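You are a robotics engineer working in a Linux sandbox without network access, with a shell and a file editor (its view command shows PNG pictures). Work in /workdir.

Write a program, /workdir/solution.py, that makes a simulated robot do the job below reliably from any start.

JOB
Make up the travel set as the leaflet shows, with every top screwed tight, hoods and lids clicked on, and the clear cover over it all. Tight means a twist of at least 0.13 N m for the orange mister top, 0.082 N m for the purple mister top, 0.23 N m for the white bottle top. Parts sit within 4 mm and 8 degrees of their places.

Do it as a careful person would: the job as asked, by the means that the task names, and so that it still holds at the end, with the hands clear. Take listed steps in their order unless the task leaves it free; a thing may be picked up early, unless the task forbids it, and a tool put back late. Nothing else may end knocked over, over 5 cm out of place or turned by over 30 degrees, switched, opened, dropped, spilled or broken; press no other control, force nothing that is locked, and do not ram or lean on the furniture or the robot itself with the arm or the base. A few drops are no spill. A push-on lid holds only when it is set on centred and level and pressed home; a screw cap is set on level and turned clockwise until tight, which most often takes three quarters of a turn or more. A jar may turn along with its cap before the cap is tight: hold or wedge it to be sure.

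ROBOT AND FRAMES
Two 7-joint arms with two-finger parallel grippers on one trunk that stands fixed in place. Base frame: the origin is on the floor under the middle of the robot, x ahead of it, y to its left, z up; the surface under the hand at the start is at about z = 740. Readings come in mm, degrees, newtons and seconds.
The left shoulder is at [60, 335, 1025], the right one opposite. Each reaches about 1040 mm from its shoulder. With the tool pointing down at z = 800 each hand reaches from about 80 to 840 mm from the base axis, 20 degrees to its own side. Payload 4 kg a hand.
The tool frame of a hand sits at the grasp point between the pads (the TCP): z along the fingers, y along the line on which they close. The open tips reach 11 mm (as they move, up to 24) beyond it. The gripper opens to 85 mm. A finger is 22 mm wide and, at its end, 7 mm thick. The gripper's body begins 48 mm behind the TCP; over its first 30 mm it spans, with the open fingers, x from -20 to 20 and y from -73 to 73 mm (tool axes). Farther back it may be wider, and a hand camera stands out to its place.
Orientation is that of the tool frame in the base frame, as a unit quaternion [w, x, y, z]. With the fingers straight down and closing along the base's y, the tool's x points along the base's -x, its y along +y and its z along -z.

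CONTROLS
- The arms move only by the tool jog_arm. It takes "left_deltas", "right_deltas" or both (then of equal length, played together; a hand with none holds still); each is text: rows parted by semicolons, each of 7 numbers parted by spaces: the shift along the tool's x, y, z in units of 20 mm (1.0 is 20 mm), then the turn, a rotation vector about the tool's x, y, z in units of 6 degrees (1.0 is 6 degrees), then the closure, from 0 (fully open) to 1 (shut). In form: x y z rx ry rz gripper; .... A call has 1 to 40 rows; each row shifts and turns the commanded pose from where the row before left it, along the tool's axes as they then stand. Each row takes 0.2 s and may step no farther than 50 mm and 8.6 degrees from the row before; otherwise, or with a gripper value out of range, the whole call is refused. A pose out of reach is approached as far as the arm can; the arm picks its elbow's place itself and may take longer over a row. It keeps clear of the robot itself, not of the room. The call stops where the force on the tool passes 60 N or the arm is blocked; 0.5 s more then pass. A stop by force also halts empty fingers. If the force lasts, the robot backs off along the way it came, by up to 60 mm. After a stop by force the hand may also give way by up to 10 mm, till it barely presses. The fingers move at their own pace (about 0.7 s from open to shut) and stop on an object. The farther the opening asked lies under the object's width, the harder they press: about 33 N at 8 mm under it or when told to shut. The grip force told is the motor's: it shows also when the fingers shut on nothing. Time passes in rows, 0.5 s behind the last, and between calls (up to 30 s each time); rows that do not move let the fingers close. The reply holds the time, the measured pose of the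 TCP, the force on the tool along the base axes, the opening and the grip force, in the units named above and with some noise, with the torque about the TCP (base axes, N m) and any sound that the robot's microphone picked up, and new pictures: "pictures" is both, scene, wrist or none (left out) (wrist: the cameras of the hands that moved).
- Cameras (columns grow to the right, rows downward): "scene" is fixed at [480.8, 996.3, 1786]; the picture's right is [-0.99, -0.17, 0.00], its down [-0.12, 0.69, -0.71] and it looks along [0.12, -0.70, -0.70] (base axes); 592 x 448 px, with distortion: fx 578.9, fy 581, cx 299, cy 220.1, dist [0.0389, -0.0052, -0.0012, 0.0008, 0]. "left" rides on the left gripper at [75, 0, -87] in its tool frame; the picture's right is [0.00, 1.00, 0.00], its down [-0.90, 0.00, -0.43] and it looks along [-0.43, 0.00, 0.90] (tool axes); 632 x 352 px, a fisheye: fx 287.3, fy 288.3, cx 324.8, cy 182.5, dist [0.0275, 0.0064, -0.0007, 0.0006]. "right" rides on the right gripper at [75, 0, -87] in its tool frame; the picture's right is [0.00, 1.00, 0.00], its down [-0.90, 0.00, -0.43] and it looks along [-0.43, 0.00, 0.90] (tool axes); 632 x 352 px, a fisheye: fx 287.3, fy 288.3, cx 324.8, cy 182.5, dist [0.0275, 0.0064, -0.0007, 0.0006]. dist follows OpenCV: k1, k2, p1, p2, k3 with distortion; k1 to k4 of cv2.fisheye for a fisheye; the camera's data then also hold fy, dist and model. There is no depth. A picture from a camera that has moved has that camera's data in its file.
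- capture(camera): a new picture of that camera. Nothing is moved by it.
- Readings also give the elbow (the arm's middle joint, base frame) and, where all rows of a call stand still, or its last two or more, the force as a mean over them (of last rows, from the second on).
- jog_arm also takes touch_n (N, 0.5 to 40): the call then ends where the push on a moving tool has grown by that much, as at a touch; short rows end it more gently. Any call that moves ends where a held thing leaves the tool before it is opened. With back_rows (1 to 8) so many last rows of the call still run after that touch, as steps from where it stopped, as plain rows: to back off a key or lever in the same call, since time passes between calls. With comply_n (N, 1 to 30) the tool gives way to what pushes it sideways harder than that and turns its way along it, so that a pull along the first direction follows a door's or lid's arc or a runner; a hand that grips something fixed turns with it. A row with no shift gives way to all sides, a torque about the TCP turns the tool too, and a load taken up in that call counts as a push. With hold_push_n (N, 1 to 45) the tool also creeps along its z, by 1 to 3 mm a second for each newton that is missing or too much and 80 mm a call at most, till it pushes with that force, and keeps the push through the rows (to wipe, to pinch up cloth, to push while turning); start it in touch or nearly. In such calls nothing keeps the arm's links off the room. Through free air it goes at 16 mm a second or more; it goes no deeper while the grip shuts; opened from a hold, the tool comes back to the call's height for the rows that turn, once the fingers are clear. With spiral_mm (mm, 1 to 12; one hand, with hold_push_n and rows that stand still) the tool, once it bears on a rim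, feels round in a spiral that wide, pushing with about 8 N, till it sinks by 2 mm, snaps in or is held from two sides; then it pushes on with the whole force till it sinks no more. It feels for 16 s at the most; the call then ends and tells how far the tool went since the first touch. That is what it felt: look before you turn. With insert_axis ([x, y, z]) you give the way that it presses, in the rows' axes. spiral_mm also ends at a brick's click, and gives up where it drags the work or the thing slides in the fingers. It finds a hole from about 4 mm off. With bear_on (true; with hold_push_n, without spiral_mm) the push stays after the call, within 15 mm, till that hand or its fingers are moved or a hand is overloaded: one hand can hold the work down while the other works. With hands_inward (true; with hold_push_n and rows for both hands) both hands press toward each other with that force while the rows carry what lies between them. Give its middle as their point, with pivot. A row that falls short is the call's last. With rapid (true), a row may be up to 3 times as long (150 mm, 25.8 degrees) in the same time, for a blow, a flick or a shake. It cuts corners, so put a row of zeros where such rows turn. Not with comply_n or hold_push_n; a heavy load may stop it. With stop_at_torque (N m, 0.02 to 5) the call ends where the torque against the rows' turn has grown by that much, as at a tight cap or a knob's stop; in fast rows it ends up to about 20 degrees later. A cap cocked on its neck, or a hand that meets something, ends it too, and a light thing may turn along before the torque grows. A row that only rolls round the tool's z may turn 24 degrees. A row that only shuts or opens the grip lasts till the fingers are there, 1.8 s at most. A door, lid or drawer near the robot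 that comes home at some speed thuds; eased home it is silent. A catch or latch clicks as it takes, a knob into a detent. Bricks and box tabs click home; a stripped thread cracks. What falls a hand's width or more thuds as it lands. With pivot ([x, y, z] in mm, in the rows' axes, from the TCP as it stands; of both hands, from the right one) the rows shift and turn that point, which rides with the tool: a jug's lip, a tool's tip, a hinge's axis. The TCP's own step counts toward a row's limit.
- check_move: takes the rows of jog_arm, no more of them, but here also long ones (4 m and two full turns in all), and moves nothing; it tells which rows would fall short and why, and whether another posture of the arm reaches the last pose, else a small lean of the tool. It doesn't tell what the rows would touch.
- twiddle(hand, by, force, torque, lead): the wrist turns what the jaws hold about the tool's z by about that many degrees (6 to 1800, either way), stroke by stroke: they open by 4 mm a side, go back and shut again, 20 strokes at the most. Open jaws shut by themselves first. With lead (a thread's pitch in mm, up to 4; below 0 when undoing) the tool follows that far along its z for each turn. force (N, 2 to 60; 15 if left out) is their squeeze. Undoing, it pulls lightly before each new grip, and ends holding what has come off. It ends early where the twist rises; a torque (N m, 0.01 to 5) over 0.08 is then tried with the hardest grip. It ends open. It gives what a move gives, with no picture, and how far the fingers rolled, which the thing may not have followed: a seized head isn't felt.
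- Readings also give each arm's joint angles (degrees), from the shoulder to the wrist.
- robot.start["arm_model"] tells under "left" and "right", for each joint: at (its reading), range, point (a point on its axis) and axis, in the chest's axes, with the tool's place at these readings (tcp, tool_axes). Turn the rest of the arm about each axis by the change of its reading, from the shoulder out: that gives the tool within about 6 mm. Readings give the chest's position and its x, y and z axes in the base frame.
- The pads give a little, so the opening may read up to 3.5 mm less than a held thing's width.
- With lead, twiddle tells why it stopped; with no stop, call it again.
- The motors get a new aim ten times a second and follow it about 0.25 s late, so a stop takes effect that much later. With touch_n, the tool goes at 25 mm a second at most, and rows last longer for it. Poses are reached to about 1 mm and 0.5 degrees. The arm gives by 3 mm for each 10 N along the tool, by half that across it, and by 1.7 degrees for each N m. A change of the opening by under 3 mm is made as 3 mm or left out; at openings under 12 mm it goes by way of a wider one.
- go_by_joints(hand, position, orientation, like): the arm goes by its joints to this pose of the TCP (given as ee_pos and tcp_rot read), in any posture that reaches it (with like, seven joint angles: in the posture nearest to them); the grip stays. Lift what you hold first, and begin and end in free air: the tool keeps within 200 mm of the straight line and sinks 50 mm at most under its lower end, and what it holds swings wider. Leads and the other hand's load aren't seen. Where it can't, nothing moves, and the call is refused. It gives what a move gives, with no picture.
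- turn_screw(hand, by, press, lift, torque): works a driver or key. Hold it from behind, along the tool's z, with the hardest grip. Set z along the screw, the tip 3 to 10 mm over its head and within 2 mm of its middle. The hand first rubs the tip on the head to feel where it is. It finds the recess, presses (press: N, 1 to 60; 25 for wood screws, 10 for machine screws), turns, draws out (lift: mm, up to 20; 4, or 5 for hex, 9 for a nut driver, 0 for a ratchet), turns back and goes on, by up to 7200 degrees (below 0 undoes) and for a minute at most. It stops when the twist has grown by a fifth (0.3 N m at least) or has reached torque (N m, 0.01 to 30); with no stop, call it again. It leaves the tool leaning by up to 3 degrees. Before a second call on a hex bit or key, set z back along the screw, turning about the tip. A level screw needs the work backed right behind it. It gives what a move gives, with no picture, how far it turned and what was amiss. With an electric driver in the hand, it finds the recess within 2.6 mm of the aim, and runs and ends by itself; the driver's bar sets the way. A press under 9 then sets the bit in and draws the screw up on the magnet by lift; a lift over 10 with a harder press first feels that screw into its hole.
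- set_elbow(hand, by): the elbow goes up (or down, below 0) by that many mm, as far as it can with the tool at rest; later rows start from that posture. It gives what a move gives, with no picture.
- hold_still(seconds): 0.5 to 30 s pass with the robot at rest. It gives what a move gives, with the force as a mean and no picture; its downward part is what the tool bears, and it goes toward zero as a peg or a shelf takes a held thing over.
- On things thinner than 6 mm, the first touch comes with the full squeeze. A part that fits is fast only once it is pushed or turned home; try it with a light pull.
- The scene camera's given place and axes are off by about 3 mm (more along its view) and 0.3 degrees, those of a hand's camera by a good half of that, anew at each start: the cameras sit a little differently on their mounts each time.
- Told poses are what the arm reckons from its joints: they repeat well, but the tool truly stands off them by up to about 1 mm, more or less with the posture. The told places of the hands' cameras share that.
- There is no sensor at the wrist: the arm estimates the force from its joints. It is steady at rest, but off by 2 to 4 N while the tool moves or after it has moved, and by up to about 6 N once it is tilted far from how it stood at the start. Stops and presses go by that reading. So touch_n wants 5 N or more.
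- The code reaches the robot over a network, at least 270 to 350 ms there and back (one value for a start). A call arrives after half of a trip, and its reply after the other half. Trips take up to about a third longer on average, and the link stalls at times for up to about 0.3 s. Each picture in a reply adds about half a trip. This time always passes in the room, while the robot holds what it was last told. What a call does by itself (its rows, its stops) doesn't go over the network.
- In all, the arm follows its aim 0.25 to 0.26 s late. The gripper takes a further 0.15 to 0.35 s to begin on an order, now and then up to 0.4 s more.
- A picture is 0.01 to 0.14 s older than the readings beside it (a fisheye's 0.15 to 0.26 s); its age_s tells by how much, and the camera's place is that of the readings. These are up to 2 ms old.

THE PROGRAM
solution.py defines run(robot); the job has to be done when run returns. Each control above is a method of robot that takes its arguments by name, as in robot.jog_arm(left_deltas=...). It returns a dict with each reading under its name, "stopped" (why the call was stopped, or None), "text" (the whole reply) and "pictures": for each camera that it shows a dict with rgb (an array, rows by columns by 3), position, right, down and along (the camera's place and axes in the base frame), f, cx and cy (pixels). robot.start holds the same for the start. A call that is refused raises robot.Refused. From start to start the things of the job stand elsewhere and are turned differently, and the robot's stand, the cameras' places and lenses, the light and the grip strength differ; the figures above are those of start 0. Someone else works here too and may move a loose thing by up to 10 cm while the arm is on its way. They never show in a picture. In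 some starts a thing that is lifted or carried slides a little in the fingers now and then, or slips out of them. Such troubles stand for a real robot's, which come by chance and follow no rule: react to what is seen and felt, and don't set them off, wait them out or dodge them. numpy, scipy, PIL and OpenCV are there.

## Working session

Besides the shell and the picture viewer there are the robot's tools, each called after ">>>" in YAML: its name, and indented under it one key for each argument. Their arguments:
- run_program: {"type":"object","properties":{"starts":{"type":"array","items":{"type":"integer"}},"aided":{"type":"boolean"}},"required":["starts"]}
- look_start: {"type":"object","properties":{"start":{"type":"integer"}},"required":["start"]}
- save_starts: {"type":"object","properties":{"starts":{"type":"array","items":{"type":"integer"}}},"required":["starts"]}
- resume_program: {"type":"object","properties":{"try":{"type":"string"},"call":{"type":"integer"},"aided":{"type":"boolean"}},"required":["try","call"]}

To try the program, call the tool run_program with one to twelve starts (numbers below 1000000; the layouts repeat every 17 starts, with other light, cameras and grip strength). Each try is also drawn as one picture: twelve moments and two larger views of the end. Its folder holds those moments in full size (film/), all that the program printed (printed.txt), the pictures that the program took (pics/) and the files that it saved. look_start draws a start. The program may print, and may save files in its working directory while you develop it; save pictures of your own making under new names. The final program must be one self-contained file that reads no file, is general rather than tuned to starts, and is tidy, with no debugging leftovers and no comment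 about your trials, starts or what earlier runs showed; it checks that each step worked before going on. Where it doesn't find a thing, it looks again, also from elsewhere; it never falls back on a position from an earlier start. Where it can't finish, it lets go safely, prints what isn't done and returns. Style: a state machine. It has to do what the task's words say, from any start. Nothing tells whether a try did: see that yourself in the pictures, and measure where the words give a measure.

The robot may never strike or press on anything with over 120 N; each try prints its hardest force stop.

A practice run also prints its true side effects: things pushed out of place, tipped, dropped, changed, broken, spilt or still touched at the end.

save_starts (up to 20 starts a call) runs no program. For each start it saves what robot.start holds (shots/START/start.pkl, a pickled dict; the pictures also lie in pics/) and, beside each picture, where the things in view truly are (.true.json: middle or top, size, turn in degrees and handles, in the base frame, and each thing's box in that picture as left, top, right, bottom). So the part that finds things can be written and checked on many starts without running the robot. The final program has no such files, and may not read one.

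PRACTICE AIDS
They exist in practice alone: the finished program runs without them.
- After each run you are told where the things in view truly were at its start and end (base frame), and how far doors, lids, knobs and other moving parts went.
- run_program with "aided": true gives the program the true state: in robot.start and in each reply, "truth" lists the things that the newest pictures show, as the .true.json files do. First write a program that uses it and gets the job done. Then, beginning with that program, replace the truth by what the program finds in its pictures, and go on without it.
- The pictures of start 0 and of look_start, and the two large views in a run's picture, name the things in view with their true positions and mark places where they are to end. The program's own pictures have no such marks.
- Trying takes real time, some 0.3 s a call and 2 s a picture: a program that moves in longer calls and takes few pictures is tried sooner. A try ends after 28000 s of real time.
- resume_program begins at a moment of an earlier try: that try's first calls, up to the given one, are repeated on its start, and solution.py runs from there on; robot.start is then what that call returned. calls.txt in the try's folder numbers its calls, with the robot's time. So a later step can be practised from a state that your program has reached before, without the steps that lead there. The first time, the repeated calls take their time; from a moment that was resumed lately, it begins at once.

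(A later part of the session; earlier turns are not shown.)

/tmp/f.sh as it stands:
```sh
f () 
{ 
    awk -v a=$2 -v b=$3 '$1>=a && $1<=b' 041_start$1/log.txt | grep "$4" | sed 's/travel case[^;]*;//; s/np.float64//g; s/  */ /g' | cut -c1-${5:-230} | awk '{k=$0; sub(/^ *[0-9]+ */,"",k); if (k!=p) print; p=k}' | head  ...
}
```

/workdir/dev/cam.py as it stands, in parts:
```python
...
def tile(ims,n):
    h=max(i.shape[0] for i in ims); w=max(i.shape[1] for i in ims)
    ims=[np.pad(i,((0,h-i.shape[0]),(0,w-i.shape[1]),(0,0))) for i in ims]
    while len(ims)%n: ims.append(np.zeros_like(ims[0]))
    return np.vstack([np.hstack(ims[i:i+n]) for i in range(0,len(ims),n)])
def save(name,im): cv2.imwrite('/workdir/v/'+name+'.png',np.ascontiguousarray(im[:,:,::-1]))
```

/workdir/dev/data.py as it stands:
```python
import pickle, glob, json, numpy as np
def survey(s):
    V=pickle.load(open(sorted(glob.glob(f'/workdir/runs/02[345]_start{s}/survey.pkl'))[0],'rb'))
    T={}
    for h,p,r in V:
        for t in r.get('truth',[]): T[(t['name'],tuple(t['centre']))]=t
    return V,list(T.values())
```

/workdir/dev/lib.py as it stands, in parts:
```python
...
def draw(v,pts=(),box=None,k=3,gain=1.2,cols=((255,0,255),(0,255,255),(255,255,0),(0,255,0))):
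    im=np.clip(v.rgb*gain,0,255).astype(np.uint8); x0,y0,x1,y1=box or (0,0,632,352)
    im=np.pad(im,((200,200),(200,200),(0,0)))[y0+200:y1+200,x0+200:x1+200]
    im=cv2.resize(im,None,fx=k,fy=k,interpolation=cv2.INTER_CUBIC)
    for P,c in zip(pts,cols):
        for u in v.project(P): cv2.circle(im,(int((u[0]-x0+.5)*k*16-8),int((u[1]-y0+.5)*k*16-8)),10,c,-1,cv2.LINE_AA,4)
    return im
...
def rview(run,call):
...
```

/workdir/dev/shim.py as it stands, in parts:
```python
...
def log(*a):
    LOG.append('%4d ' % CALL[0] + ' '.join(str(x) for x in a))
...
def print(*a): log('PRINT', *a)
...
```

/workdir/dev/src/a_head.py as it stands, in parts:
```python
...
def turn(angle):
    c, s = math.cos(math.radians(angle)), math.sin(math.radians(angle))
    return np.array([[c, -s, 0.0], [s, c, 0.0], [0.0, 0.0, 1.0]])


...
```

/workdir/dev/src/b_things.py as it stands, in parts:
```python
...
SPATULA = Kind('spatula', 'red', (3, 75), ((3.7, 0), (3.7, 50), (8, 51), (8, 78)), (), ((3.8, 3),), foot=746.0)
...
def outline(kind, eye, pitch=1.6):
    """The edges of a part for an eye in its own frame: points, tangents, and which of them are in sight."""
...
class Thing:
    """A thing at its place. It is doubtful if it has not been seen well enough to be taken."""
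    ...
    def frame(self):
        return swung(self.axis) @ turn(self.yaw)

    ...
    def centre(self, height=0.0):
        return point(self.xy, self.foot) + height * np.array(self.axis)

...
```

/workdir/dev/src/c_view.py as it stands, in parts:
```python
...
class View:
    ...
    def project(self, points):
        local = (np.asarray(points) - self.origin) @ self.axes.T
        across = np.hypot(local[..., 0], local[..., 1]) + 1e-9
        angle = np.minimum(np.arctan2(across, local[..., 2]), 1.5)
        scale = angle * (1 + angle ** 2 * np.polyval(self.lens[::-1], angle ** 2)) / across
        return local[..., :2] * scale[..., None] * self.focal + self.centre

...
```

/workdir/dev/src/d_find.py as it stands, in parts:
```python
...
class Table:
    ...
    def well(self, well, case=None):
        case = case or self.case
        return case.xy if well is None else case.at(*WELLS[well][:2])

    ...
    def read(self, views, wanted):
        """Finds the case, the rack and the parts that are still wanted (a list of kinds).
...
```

```bash
cd /workdir/dev; cat > /tmp/v1.py <<'EOF'
exec(open('/workdir/dev/lib.py').read())
ims=[]
for run,calls,c,yaw in (('041_start0/',(1398,1399,1400,1401),(746.5,-301.5,746),-114),('041_start13/',(1157,1158,1159,1160),(755,-328,746),-69),('041_start13/',(1188,1189,1190,1191),None,0)):
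    for call in calls:
        v=rview(run,call)
        p=Thing(SPATULA,np.array(c[:2],float),746,yaw) if c else Thing(SPATULA,np.array((810.4,-297.4)),745.5,40,tuple(turn(-40)[:,0]))
        u=v.project(p.centre(50 if c else 39)).astype(int)
        P,Tn,S=outline(SPATULA,(v.origin-p.centre())@p.frame,4)
        r=55 if c else 75
        ims.append(cv2.resize(draw(v,[(p.centre()+P@p.frame.T)[S]],box=(u[0]-r,u[1]-r,u[0]+r,u[1]+r),k=3,gain=1.4,cols=((0,255,255),)),(300,300)))
save('a',tile(ims,4))
EOF
python /tmp/v1.py; cd ../runs; . /tmp/f.sh; for s in 10 13 2; do grep "world" 041_start$s/log.txt | grep -o "^ *[0-9]* \|rack([^)]*)\|spatula([^)]*)" | paste - - - | cut -c1-150 | awk '{k=$0; sub(/^ *[0-9]+ */,"",k); if (k!=p) print; p=k}' | sed 's/ax0.0,0.0//g' | head -9; echo; done
```

```text
  13 	rack(789.0,-260.0,740.0 y-60.0 )	spatula(805.5,-291.3,746.0 y-60.0 )
 154 	rack(786.0,-260.0,740.0 y-57.0 )	spatula(803.1,-285.4,746.0 y-57.0 )
 358 	rack(789.0,-260.0,740.0 y-60.0 )	spatula(807.5,-292.3,746.0 y-60.0  ?)
 441 	rack(786.0,-260.0,740.0 y-60.0 )	spatula(804.5,-289.3,746.0 y-60.0  ?)
 777 	rack(786.0,-260.0,740.0 y-57.0 )	spatula(803.1,-285.4,746.0 y-57.0  ?)
 831 	rack(789.0,-260.0,740.0 y-60.0 )	spatula(804.5,-288.3,746.0 y-60.0  ?)
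 873 	rack(786.0,-260.0,740.0 y-60.0 )	spatula(805.5,-290.3,746.0 y-60.0  ?)
 894 	rack(786.0,-260.0,740.0 y-57.0 )	spatula(804.1,-285.4,746.0 y-57.0  ?)
 915 	rack(789.0,-260.0,740.0 y-60.0 )	spatula(803.5,-286.3,746.0 y-60.0  ?)

  13 	rack(744.0,-296.0,740.0 y-69.0 )	spatula(754.5,-322.7,746.0 y-69.0 )
  39 	rack(744.0,-299.0,740.0 y-69.0 )	spatula(754.5,-327.7,746.0 y-69.0 )
  92 	rack(741.0,-296.0,740.0 y-69.0 )	spatula(754.5,-328.7,746.0 y-69.0 )
 185 	rack(744.0,-296.0,740.0 y-69.0 )	spatula(755.5,-326.7,746.0 y-69.0 )
 371 	rack(741.0,-293.0,740.0 y-69.0 )	spatula(755.5,-330.7,746.0 y-69.0 )
 447 	rack(741.0,-296.0,740.0 y-69.0 )	spatula(755.5,-329.7,746.0 y-69.0 )
 785 	rack(744.0,-296.0,740.0 y-69.0 )	spatula(755.5,-326.7,746.0 y-69.0 )
 816 	rack(741.0,-293.0,740.0 y-69.0 )	spatula(754.5,-326.7,746.0 y-69.0 )
 893 	rack(741.0,-296.0,740.0 y-69.0 )	spatula(754.5,-327.7,746.0 y-69.0 )

  13 	rack(753.0,-266.0,740.0 y-111.0 )	spatula(741.5,-299.7,746.0 y-111.0 )
  78 	rack(753.0,-266.0,740.0 y-111.0 )	spatula(743.5,-294.7,746.0 y-111.0 )
 347 	rack(753.0,-266.0,740.0 y-111.0 )	spatula(742.5,-296.7,746.0 y-111.0 )
 550 	rack(753.0,-266.0,740.0 y-111.0 )	spatula(741.5,-299.7,746.0 y-111.0 )
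 577 	rack(765.0,-275.0,740.0 y-105.0 )	spatula(759.9,-305.8,746.0 y-105.0  ?)
 604 	rack(768.0,-272.0,740.0 y-102.0 )	spatula(761.7,-309.2,746.0 y-102.0  ?)
 631 	rack(768.0,-275.0,740.0 y-102.0 )	spatula(764.7,-310.2,746.0 y-102.0  ?)
 759 	rack(768.0,-278.0,740.0 y-102.0 )	spatula(764.7,-307.2,746.0 y-102.0  ?)
 829 	rack(768.0,-275.0,740.0 y-102.0 )	spatula(763.7,-311.2,746.0 y-102.0  ?)
```

View /workdir/v/a.png

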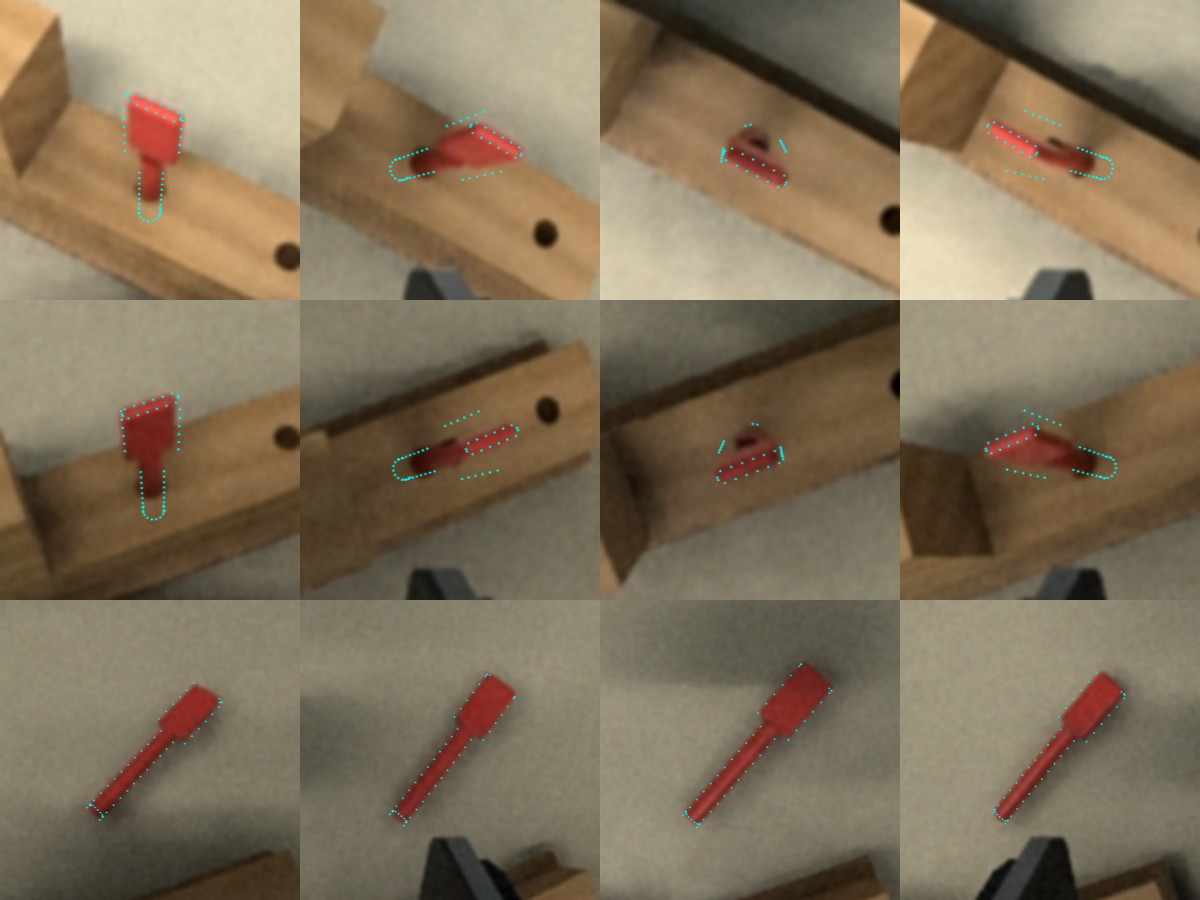

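```bash
cd /workdir/runs; . /tmp/f.sh; f 8 1344 1352 "plan\|inspected\|fit\|!!\| \. " 230 14; echo; f 13 1191 1260 "plan\|inspected\|!!" 250; echo; f 10 1160 1170 "inspected"; f 9 140 145 "inspected"; echo funnel; f 6 2385 2400 "plan\|inspected\|fit\|truth" 260;  f 6 2400 2420 "fit\|truth.*funnel" 200 4; f 6 2573 2620 "plan\|inspected\|fit" 200 8; echo; f 8 995 1010 "plan\|fit\|truth.*funnel" 200; f 8 1110 1140 "plan\|fit\|truth.*funnel" 200
```

```text
1344 . jog r 3325s [ 618.9 -292.2 850.2] h13.5 l31.7 r-0.1 F [0.9, 1.1, -0.2] o 85.1 0.1 J 
1344 fit spatula(651.2,-161.4,745.1 y140.0 t90 az-116) -> spatula(651.3,-161.3,745.1 y140.0 t90 az-116) top [ 616.96 -231.35 744.62] s0.73
1344 inspected choose spatula(651.3,-161.3,748.3 y140.0 t90 az-116)
1344 plan right spatula(651.3,-161.3,748.3 y140.0 t90 az-116) take [ 622.4 -220.2 754.5] h63.9 l-4.6 r0.0 leave [ 585. -178.5 754.7] h-90.0 l-5.0 r0.0 Hold(lean=-95, height=(65.5), short=(-6.666666666666666)) VIA spatula(585.0,-24
1345 . jog r 3334s [ 618.8 -292.2 950.1] h13.5 l31.5 r-0.1 F [1.9, 0.6, -0.1] o 85.1 0.0 J 
1346 . go_ r 3338s [ 622. -220.3 949.5] h64.1 l5.0 r-0.2 F [1.6, -0.6, 1.1] o 85.1 0.0 J [-22 62 -87 68 62 92 17] 
1347 . jog r 3340s [ 622.1 -220.6 949.9] h64.0 l5.0 r-0.2 F [1.6, -0.6, 1.2] o 28.8 0.1 J 
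1348 . jog r 3343s [ 622.5 -219.9 778.3] h63.9 l4.9 r-0.1 F [-0.3, 2.0, -0.9] o 28.8 0.0 J 
1348 fit spatula(651.3,-161.3,748.3 y140.0 t90 az-116) -> spatula(650.9,-161.2,748.4 y139.9 t91 az-116) top [ 616.47 -231.15 747.61] s0.68
1349 . jog r 3344s [ 622.1 -220. 775.9] h63.7 l-4.5 r0.1 F [0.0, 3.3, 0.4] o 28.8 0.0 J 
1350 . jog r 3346s [ 622.1 -220.2 755.2] h63.7 l-4.5 r0.1 F [1.1, 1.8, -1.3] o 28.8 0.2 J {'touch_n': 8} 
1351 . jog r 3348s [ 621.7 -219. 757.6] h63.7 l-4.4 r0.0 F [0.8, 2.4, 4.1] o 7.6 0.4 J ['stops so far: 1, the hardest at 96 N', 'stopped in row 2 (right hand): the force on the tool passed its limit at 96 N (the readings are from 
1351 !! TROUBLE grip the right arm stopped: stopped in row 2 (right hand): the force on the tool passed its limit at 96 N (the readings are from after the stop); the commanded pose is now the measured one
1351 !! GIVEUP spatula at well 10

1191 inspected choose spatula(810.4,-297.4,747.8 y40.1 t90 az-40)
1191 plan right spatula(810.4,-297.4,747.8 y40.1 t90 az-40) take [ 860.7 -339.3 757.9] h-39.8 l35.1 r0.0 leave [ 655. -356.5 758. ] h-90.0 l35.0 r0.0 Hold(lean=125, height=(65.5), short=(10.0)) VIA spatula(655.0,-291.0,748.0 y270.0 t90 az-90)
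1209 inspected choose spatula(652.6,-292.8,744.8 y139.1 t92 az-88)
1209 !! TROUBLE choose no hand has room or reach for the spatula
1231 inspected choose spatula(652.5,-291.4,743.5 y-0.2 t93 az-88)
1231 !! TROUBLE choose no hand has room or reach for the spatula
1253 inspected choose spatula(652.7,-291.1,749.3 y19.9 t91 az-88)
1253 plan right spatula(652.7,-291.1,749.3 y19.9 t91 az-88) take [ 655.3 -356.7 758. ] h-87.7 l-36.1 r0.0 leave [704.3 -87.7 813.5] h15.2 l55.0 r0.0 Hold(lean=55, height=(65.5), short=(10.0)) 

1167 inspected choose spatula(706.5,-246.6,743.6 y120.5 t91 az-117)
 143 inspected choose orange mi(880.1,-281.2,751.9 y-0.0 t89 az-96)
funnel
2387 truth travel funnel [553, 244] y-67 t0 [740, 794]; orange mister [568, 30] y133 t180 [740, 764]
2390 fit funnel(551.2,245.7,740.5 y0.0 ax0.0,-0.1) -> funnel(551.2,245.7,740.6 y-0.0 ax0.0,-0.0) top [551.21 245.61 794.56] s0.66
2390 inspected choose funnel(551.2,245.6,740.0 y0.0 ax0.0,0.0)
2390 plan left funnel(551.2,245.6,740.0 y0.0 ax0.0,0.0) take [551.2 245.6 792. ] h-10.3 l25.0 r0.0 leave [673.2 9. 810. ] h-28.0 l25.0 r0.0 Hold(lean=25, height=52, short=0.0) 
2393 truth travel funnel [553, 244] y-67 t0 [740, 794]; orange mister [568, 30] y133 t180 [740, 764]
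2394 fit funnel(552.2,248.3,740.0 y0.0 ax0.0,0.0) -> funnel(551.0,246.6,740.0 y0.0 ax-0.0,0.0) top [551.03 246.58 794.01] s0.58
2400 truth travel funnel [622, 36] y-84 t0 [777, 831]; orange mister [568, 30] y133 t180 [740, 764]
2400 fit funnel(621.0,37.7,776.2 y-16.9 ax0.0,-0.3) -> funnel(621.2,37.8,776.3 y-16.9 ax-0.5,-0.0) top [620.7 37.78 830.25] s0.61
2400 truth travel funnel [622, 36] y-84 t0 [777, 831]; orange mister [568, 30] y133 t180 [740, 764]
2400 fit funnel(621.0,37.7,776.2 y-16.9 ax0.0,-0.3) -> funnel(621.2,37.8,776.3 y-16.9 ax-0.5,-0.0) top [620.7 37.78 830.25] s0.61
2573 plan left funnel(551.0,246.6,740.0 y0.0 ax0.0,0.0 ?) take [551. 246.6 792. ] h-10.3 l25.0 r0.0 leave [569.6 -79.8 792.3] h-39.1 l24.2 r0.0 VIA funnel(570.0,-80.0,740.0 y0.0 ax-0.0,-0.0)
2578 plan left funnel(569.9,-79.9,740.0 y-28.4 ax0.0,0.0) take [569.9 -79.9 792. ] h-39.1 l25.0 r0.0 leave [674. 10.4 810. ] h-27.9 l25.0 r0.0 Hold(lean=25, height=52, short=0.0) 
2582 fit funnel(557.6,-72.4,740.0 y-28.4 ax0.0,0.0) -> funnel(555.5,-72.2,740.0 y-28.4 ax0.0,-0.0) top [555.48 -72.19 794.01] s0.17
2604 fit funnel(542.6,-65.2,741.1 y0.0 ax-0.1,0.1) -> funnel(542.6,-65.2,740.8 y-0.0 ax-0.1,-0.0) top [542.54 -65.21 794.82] s0.76
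2604 inspected choose funnel(542.6,-65.2,740.0 y0.0 ax0.0,0.0)
2604 plan left funnel(542.6,-65.2,740.0 y0.0 ax0.0,0.0) take [542.6 -65.2 792. ] h-39.7 l25.0 r0.0 leave [673.6 8.3 810. ] h-28.0 l25.0 r0.0 Hold(lean=25, height=52, short=0.0) 
2609 fit funnel(545.7,-60.5,740.0 y0.0 ax0.0,0.0) -> funnel(542.4,-61.4,740.0 y0.0 ax0.0,0.0) top [542.44 -61.4 794.02] s0.60
2615 fit funnel(621.6,35.9,776.1 y10.9 ax0.0,0.3) -> funnel(621.9,36.0,776.2 y10.9 ax-0.5,0.5) top [621.43 36.45 830.19] s0.58

 995 truth travel funnel [542, 279] y-81 t0 [740, 794]
1002 plan left funnel(542.0,280.0,740.0 y0.0 ax0.0,0.0) take [542. 280. 792.] h-22.5 l25.0 r0.0 leave [641.3 20.8 810. ] h-28.4 l25.0 r0.0 Hold(lean=25, height=52, short=0.0) 
1005 truth travel funnel [542, 279] y-81 t0 [740, 794]
1006 fit funnel(540.0,282.0,740.0 y0.0 ax0.0,0.0) -> funnel(541.5,280.6,740.0 y-0.0 ax-0.0,0.0) top [541.46 280.58 794.02] s0.60
1110 plan left funnel(541.5,280.6,740.0 y-0.0 ax0.0,0.0 ?) take [541.5 280.6 792. ] h-22.5 l25.0 r0.0 leave [ 639.9 -189.9 791.9] h-42.2 l25.7 r0.0 VIA funnel(640.0,-190.0,740.0 y0.0 ax-0.0,-0.0)
1115 plan right funnel(641.3,-190.3,740.0 y-19.1 ax0.0,0.0) take [ 641.3 -190.3 792. ] h14.0 l25.0 r0.0 leave [641.3 22.6 810. ] h31.6 l25.0 r0.0 Hold(lean=25, height=52, short=0.0) 
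1119 truth travel funnel [634, -179] y-119 t0 [740, 794]
1120 fit funnel(636.8,-179.8,740.0 y-19.1 ax0.0,0.0) -> funnel(633.3,-179.4,740.0 y-19.1 ax0.0,0.0) top [ 633.34 -179.4 794.02] s0.51
1120 plan right funnel(633.3,-179.4,740.0 y-19.1 ax0.0,0.0) take [ 633.3 -179.4 792. ] h15.2 l25.0 r0.0 leave [641.3 22.6 810. ] h31.6 l25.0 r0.0 Hold(lean=25, height=52, short=0.0) 
1123 truth travel funnel [634, -179] y-119 t0 [740, 794]
1124 fit funnel(634.6,-181.4,740.0 y-19.1 ax0.0,0.0) -> funnel(633.4,-180.1,740.0 y-19.1 ax0.0,-0.0) top [ 633.43 -180.16 794.03] s0.54
1130 truth travel funnel [590, -8] y-103 t1 [777, 832]
1130 fit funnel(590.0,-8.6,777.0 y-2.8 ax0.0,-0.4) -> funnel(590.2,-8.1,777.1 y-2.8 ax-0.3,-0.9) top [589.88 -8.91 831.12] s0.57
```

```bash
cd /workdir/runs; . /tmp/f.sh; f 8 1007 1026 "case c\|fit\|truth\| \. " 190 26; echo;  f 9 1075 1090 "case c\|fit\|truth\|touch" 190 14; echo; f 6 2400 2410 "case c\|touch" 190 5; grep -c "funnel does not go in" 03[6-9]*/log.txt | grep -v ":0"
```

```text
1007 . jog l 2591s [542.4 280.3 814.3] h-22.7 l25.0 r-0.2 F [0.0, -2.0, -1.3] o 24.4 0.0 J 
1008 . jog l 2593s [541.6 280.3 791.8] h-22.8 l24.9 r-0.2 F [-0.4, -3.4, -1.1] o 24.4 0.1 J {'touch_n': 8} 
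1009 . jog l 2595s [541.7 280.6 791.9] h-22.7 l24.7 r0.3 F [-0.6, -3.3, -1.2] o 11.3 29.6 J 
1010 . jog l 2596s [541.4 280.7 822.2] h-22.7 l24.8 r0.4 F [-0.2, -2.0, -1.7] o 11.3 29.4 J 
1011 . jog l 2600s [588.6 48.5 828.7] h-28.6 l24.9 r0.1 F [-0.8, -2.5, 0.4] o 11.3 29.9 J 
1012 . jog l 2602s [588.9 48.8 829. ] h-28.6 l25.0 r0.1 F [-0.5, -2.5, 0.5] o 11.3 29.7 J 
1012 truth travel funnel [589, 48] y-87 t0 [777, 831]
1012 fit funnel(588.9,48.8,777.1 y-5.8 ax-0.3,0.1) -> funnel(588.5,49.1,777.1 y-5.8 ax0.5,-0.4) top [589. 48.66 831.14] s0.78
1012 case case(672.2,44.6,740.0 y-89.9 ax0.0,0.0) s0.87
1013 . jog l 2604s [641.4 23.3 829.2] h-28.5 l26.2 r-0.2 F [-0.2, -2.8, 0.0] o 11.3 29.9 J 
1014 . jog l 2606s [640.8 22.7 825.9] h-28.5 l26.1 r-0.2 F [-0.3, -2.7, -0.8] o 11.3 29.6 J 
1015 . jog l 2607s [640.5 22. 820.5] h-28.4 l26.3 r-0.1 F [-1.2, -3.1, -0.2] o 11.3 29.0 J {'touch_n': 6} ["stopped in row 5 (left hand): the force on the tool changed by as much as was aske
1016 . jog l 2608s [640.7 22.8 826.6] h-28.4 l26.3 r-0.1 F [-0.6, -2.2, -1.0] o 11.3 29.3 J 
1017 . jog l 2610s [642.4 22.7 824. ] h-28.5 l25.6 r0.1 F [-0.8, -2.0, -0.1] o 11.3 29.2 J 
1018 . jog l 2611s [641.8 22.1 824.9] h-28.5 l25.6 r0.1 F [0.1, -0.7, 0.1] o 11.3 28.5 J 
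1019 . jog l 2613s [642.1 21.9 821.1] h-28.5 l25.6 r0.1 F [-0.5, -0.8, 1.1] o 10.8 29.1 J {'touch_n': 6} ["stopped in row 5 (left hand): the force on the tool changed by as much as was asked
1020 . jog l 2614s [641.6 22.1 827.4] h-28.5 l25.6 r0.1 F [-0.4, -0.9, -0.3] o 10.8 29.0 J 
1021 . jog l 2615s [641. 23.8 824.6] h-28.4 l25.6 r0.1 F [0.3, -1.5, 0.1] o 10.8 28.8 J 
1022 . jog l 2616s [642.2 23.2 824.3] h-28.5 l25.6 r0.1 F [-0.7, -1.0, -0.7] o 10.8 29.8 J 
1023 . jog l 2618s [642.1 22.6 821.1] h-28.4 l26.0 r0.0 F [-1.2, -2.4, -0.4] o 10.8 28.6 J {'touch_n': 6} ["stopped in row 5 (left hand): the force on the tool changed by as much as was aske
1024 . jog l 2619s [641.9 23.4 827.2] h-28.4 l25.5 r-0.2 F [-0.9, -2.3, -1.8] o 10.8 29.3 J 
1025 . jog l 2620s [641. 24. 825.] h-28.4 l25.6 r-0.2 F [-1.4, -2.7, -1.0] o 10.8 29.4 J 
1026 . jog l 2621s [641.1 23.2 823.9] h-28.4 l25.6 r-0.2 F [-1.5, -2.5, -1.6] o 10.8 29.1 J 

1075 truth travel funnel [565, 286] y-87 t0 [740, 794]; cream spatula [754, -340] y-63 t6 [746, 825]; orange mister [882, -265] y-6 t90 [735, 769]
1078 case case(669.2,28.8,740.0 y-90.7 ax0.0,0.0) s0.93
1081 truth travel funnel [565, 286] y-87 t0 [740, 794]; cream spatula [754, -340] y-63 t6 [746, 825]; orange mister [882, -265] y-6 t90 [735, 769]
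1082 fit funnel(563.3,289.3,740.0 y0.0 ax0.0,0.0) -> funnel(564.4,287.8,740.0 y0.0 ax-0.0,0.0) top [564.4 287.81 794.02] s0.59
1085 . jog l 2932s [564.4 288. 791.2] h-5.4 l25.0 r-0.2 F [-0.1, 0.3, -1.4] o 24.5 0.1 J {'touch_n': 8} 
1089 truth travel funnel [586, 36] y-111 t0 [776, 830]; cream spatula [754, -340] y-63 t6 [746, 825]; orange mister [882, -265] y-6 t90 [735, 769]
1089 fit funnel(585.1,36.6,775.5 y-24.0 ax0.1,0.2) -> funnel(585.4,36.5,775.6 y-24.0 ax-0.5,0.5) top [584.92 36.95 829.61] s0.60
1089 case case(669.1,28.9,740.0 y-90.6 ax0.0,0.0) s0.90

2400 case case(702.7,35.3,740.0 y-84.4 ax0.0,0.0) s0.89
2408 . jog l 4730s [673.3 10. 820.5] h-27.7 l24.4 r0.1 F [1.2, -1.0, 3.9] o 10.9 28.1 J {'touch_n': 6} ["stopped in row 5 (left hand): the force on the tool changed by as much as was asked; 
039_start1/log.txt:4
039_start15/log.txt:4
```

```bash
cd /workdir/dev; cat > ins.py <<'EOF'
import sys,glob,re,collections
R=collections.defaultdict(list)
for pat in sys.argv[1:]:
  for f in sorted(glob.glob('/workdir/runs/%s*/log.txt'%pat)):
    cur=None; seen=set()
    for l in open(f):
        m=re.match(r' *(\d+) == (\w+) (.*)',l)
        if m:
            if cur: R[cur[0]].append(str(cur[1])+('' if m[2] in('release','press') else 'X')); cur=None
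            if m[2]=='insert' and m[3] not in seen: seen.add(m[3]); cur=[re.sub(r' at well.*|orange |purple |green |yellow |pink ','',m[3]),0]
        elif cur and "'touch_n': 6" in l: cur[1]+=1
for k,v in R.items(): print(k, dict(sorted(collections.Counter(v).items(), key=lambda e:int(e[0].rstrip('X')))))
EOF
python ins.py 038 039 041
```

```text
mister bottle {'1': 65, '2': 4, '4': 2}
bottle {'1': 104, '2': 1, '3': 1, '6': 1, '17X': 1}
mister top {'0X': 1, '1': 37, '2': 12, '3': 5, '4': 2, '5': 1, '6': 6, '7': 1, '8': 1, '9': 1, '15': 1}
hood {'1': 60, '31X': 6}
white bottle top {'1': 93, '2': 1, '3': 2, '5': 1, '6': 2, '7': 5}
cream pot {'1': 67, '6': 1}
pot lid {'1': 68}
funnel {'1': 28, '17X': 4, '31X': 1}
dropper {'1': 30, '4': 1, '17X': 2}
spatula {'1': 24, '1X': 1, '5': 1, '17X': 1}
cover {'1': 17, '2': 1}
```

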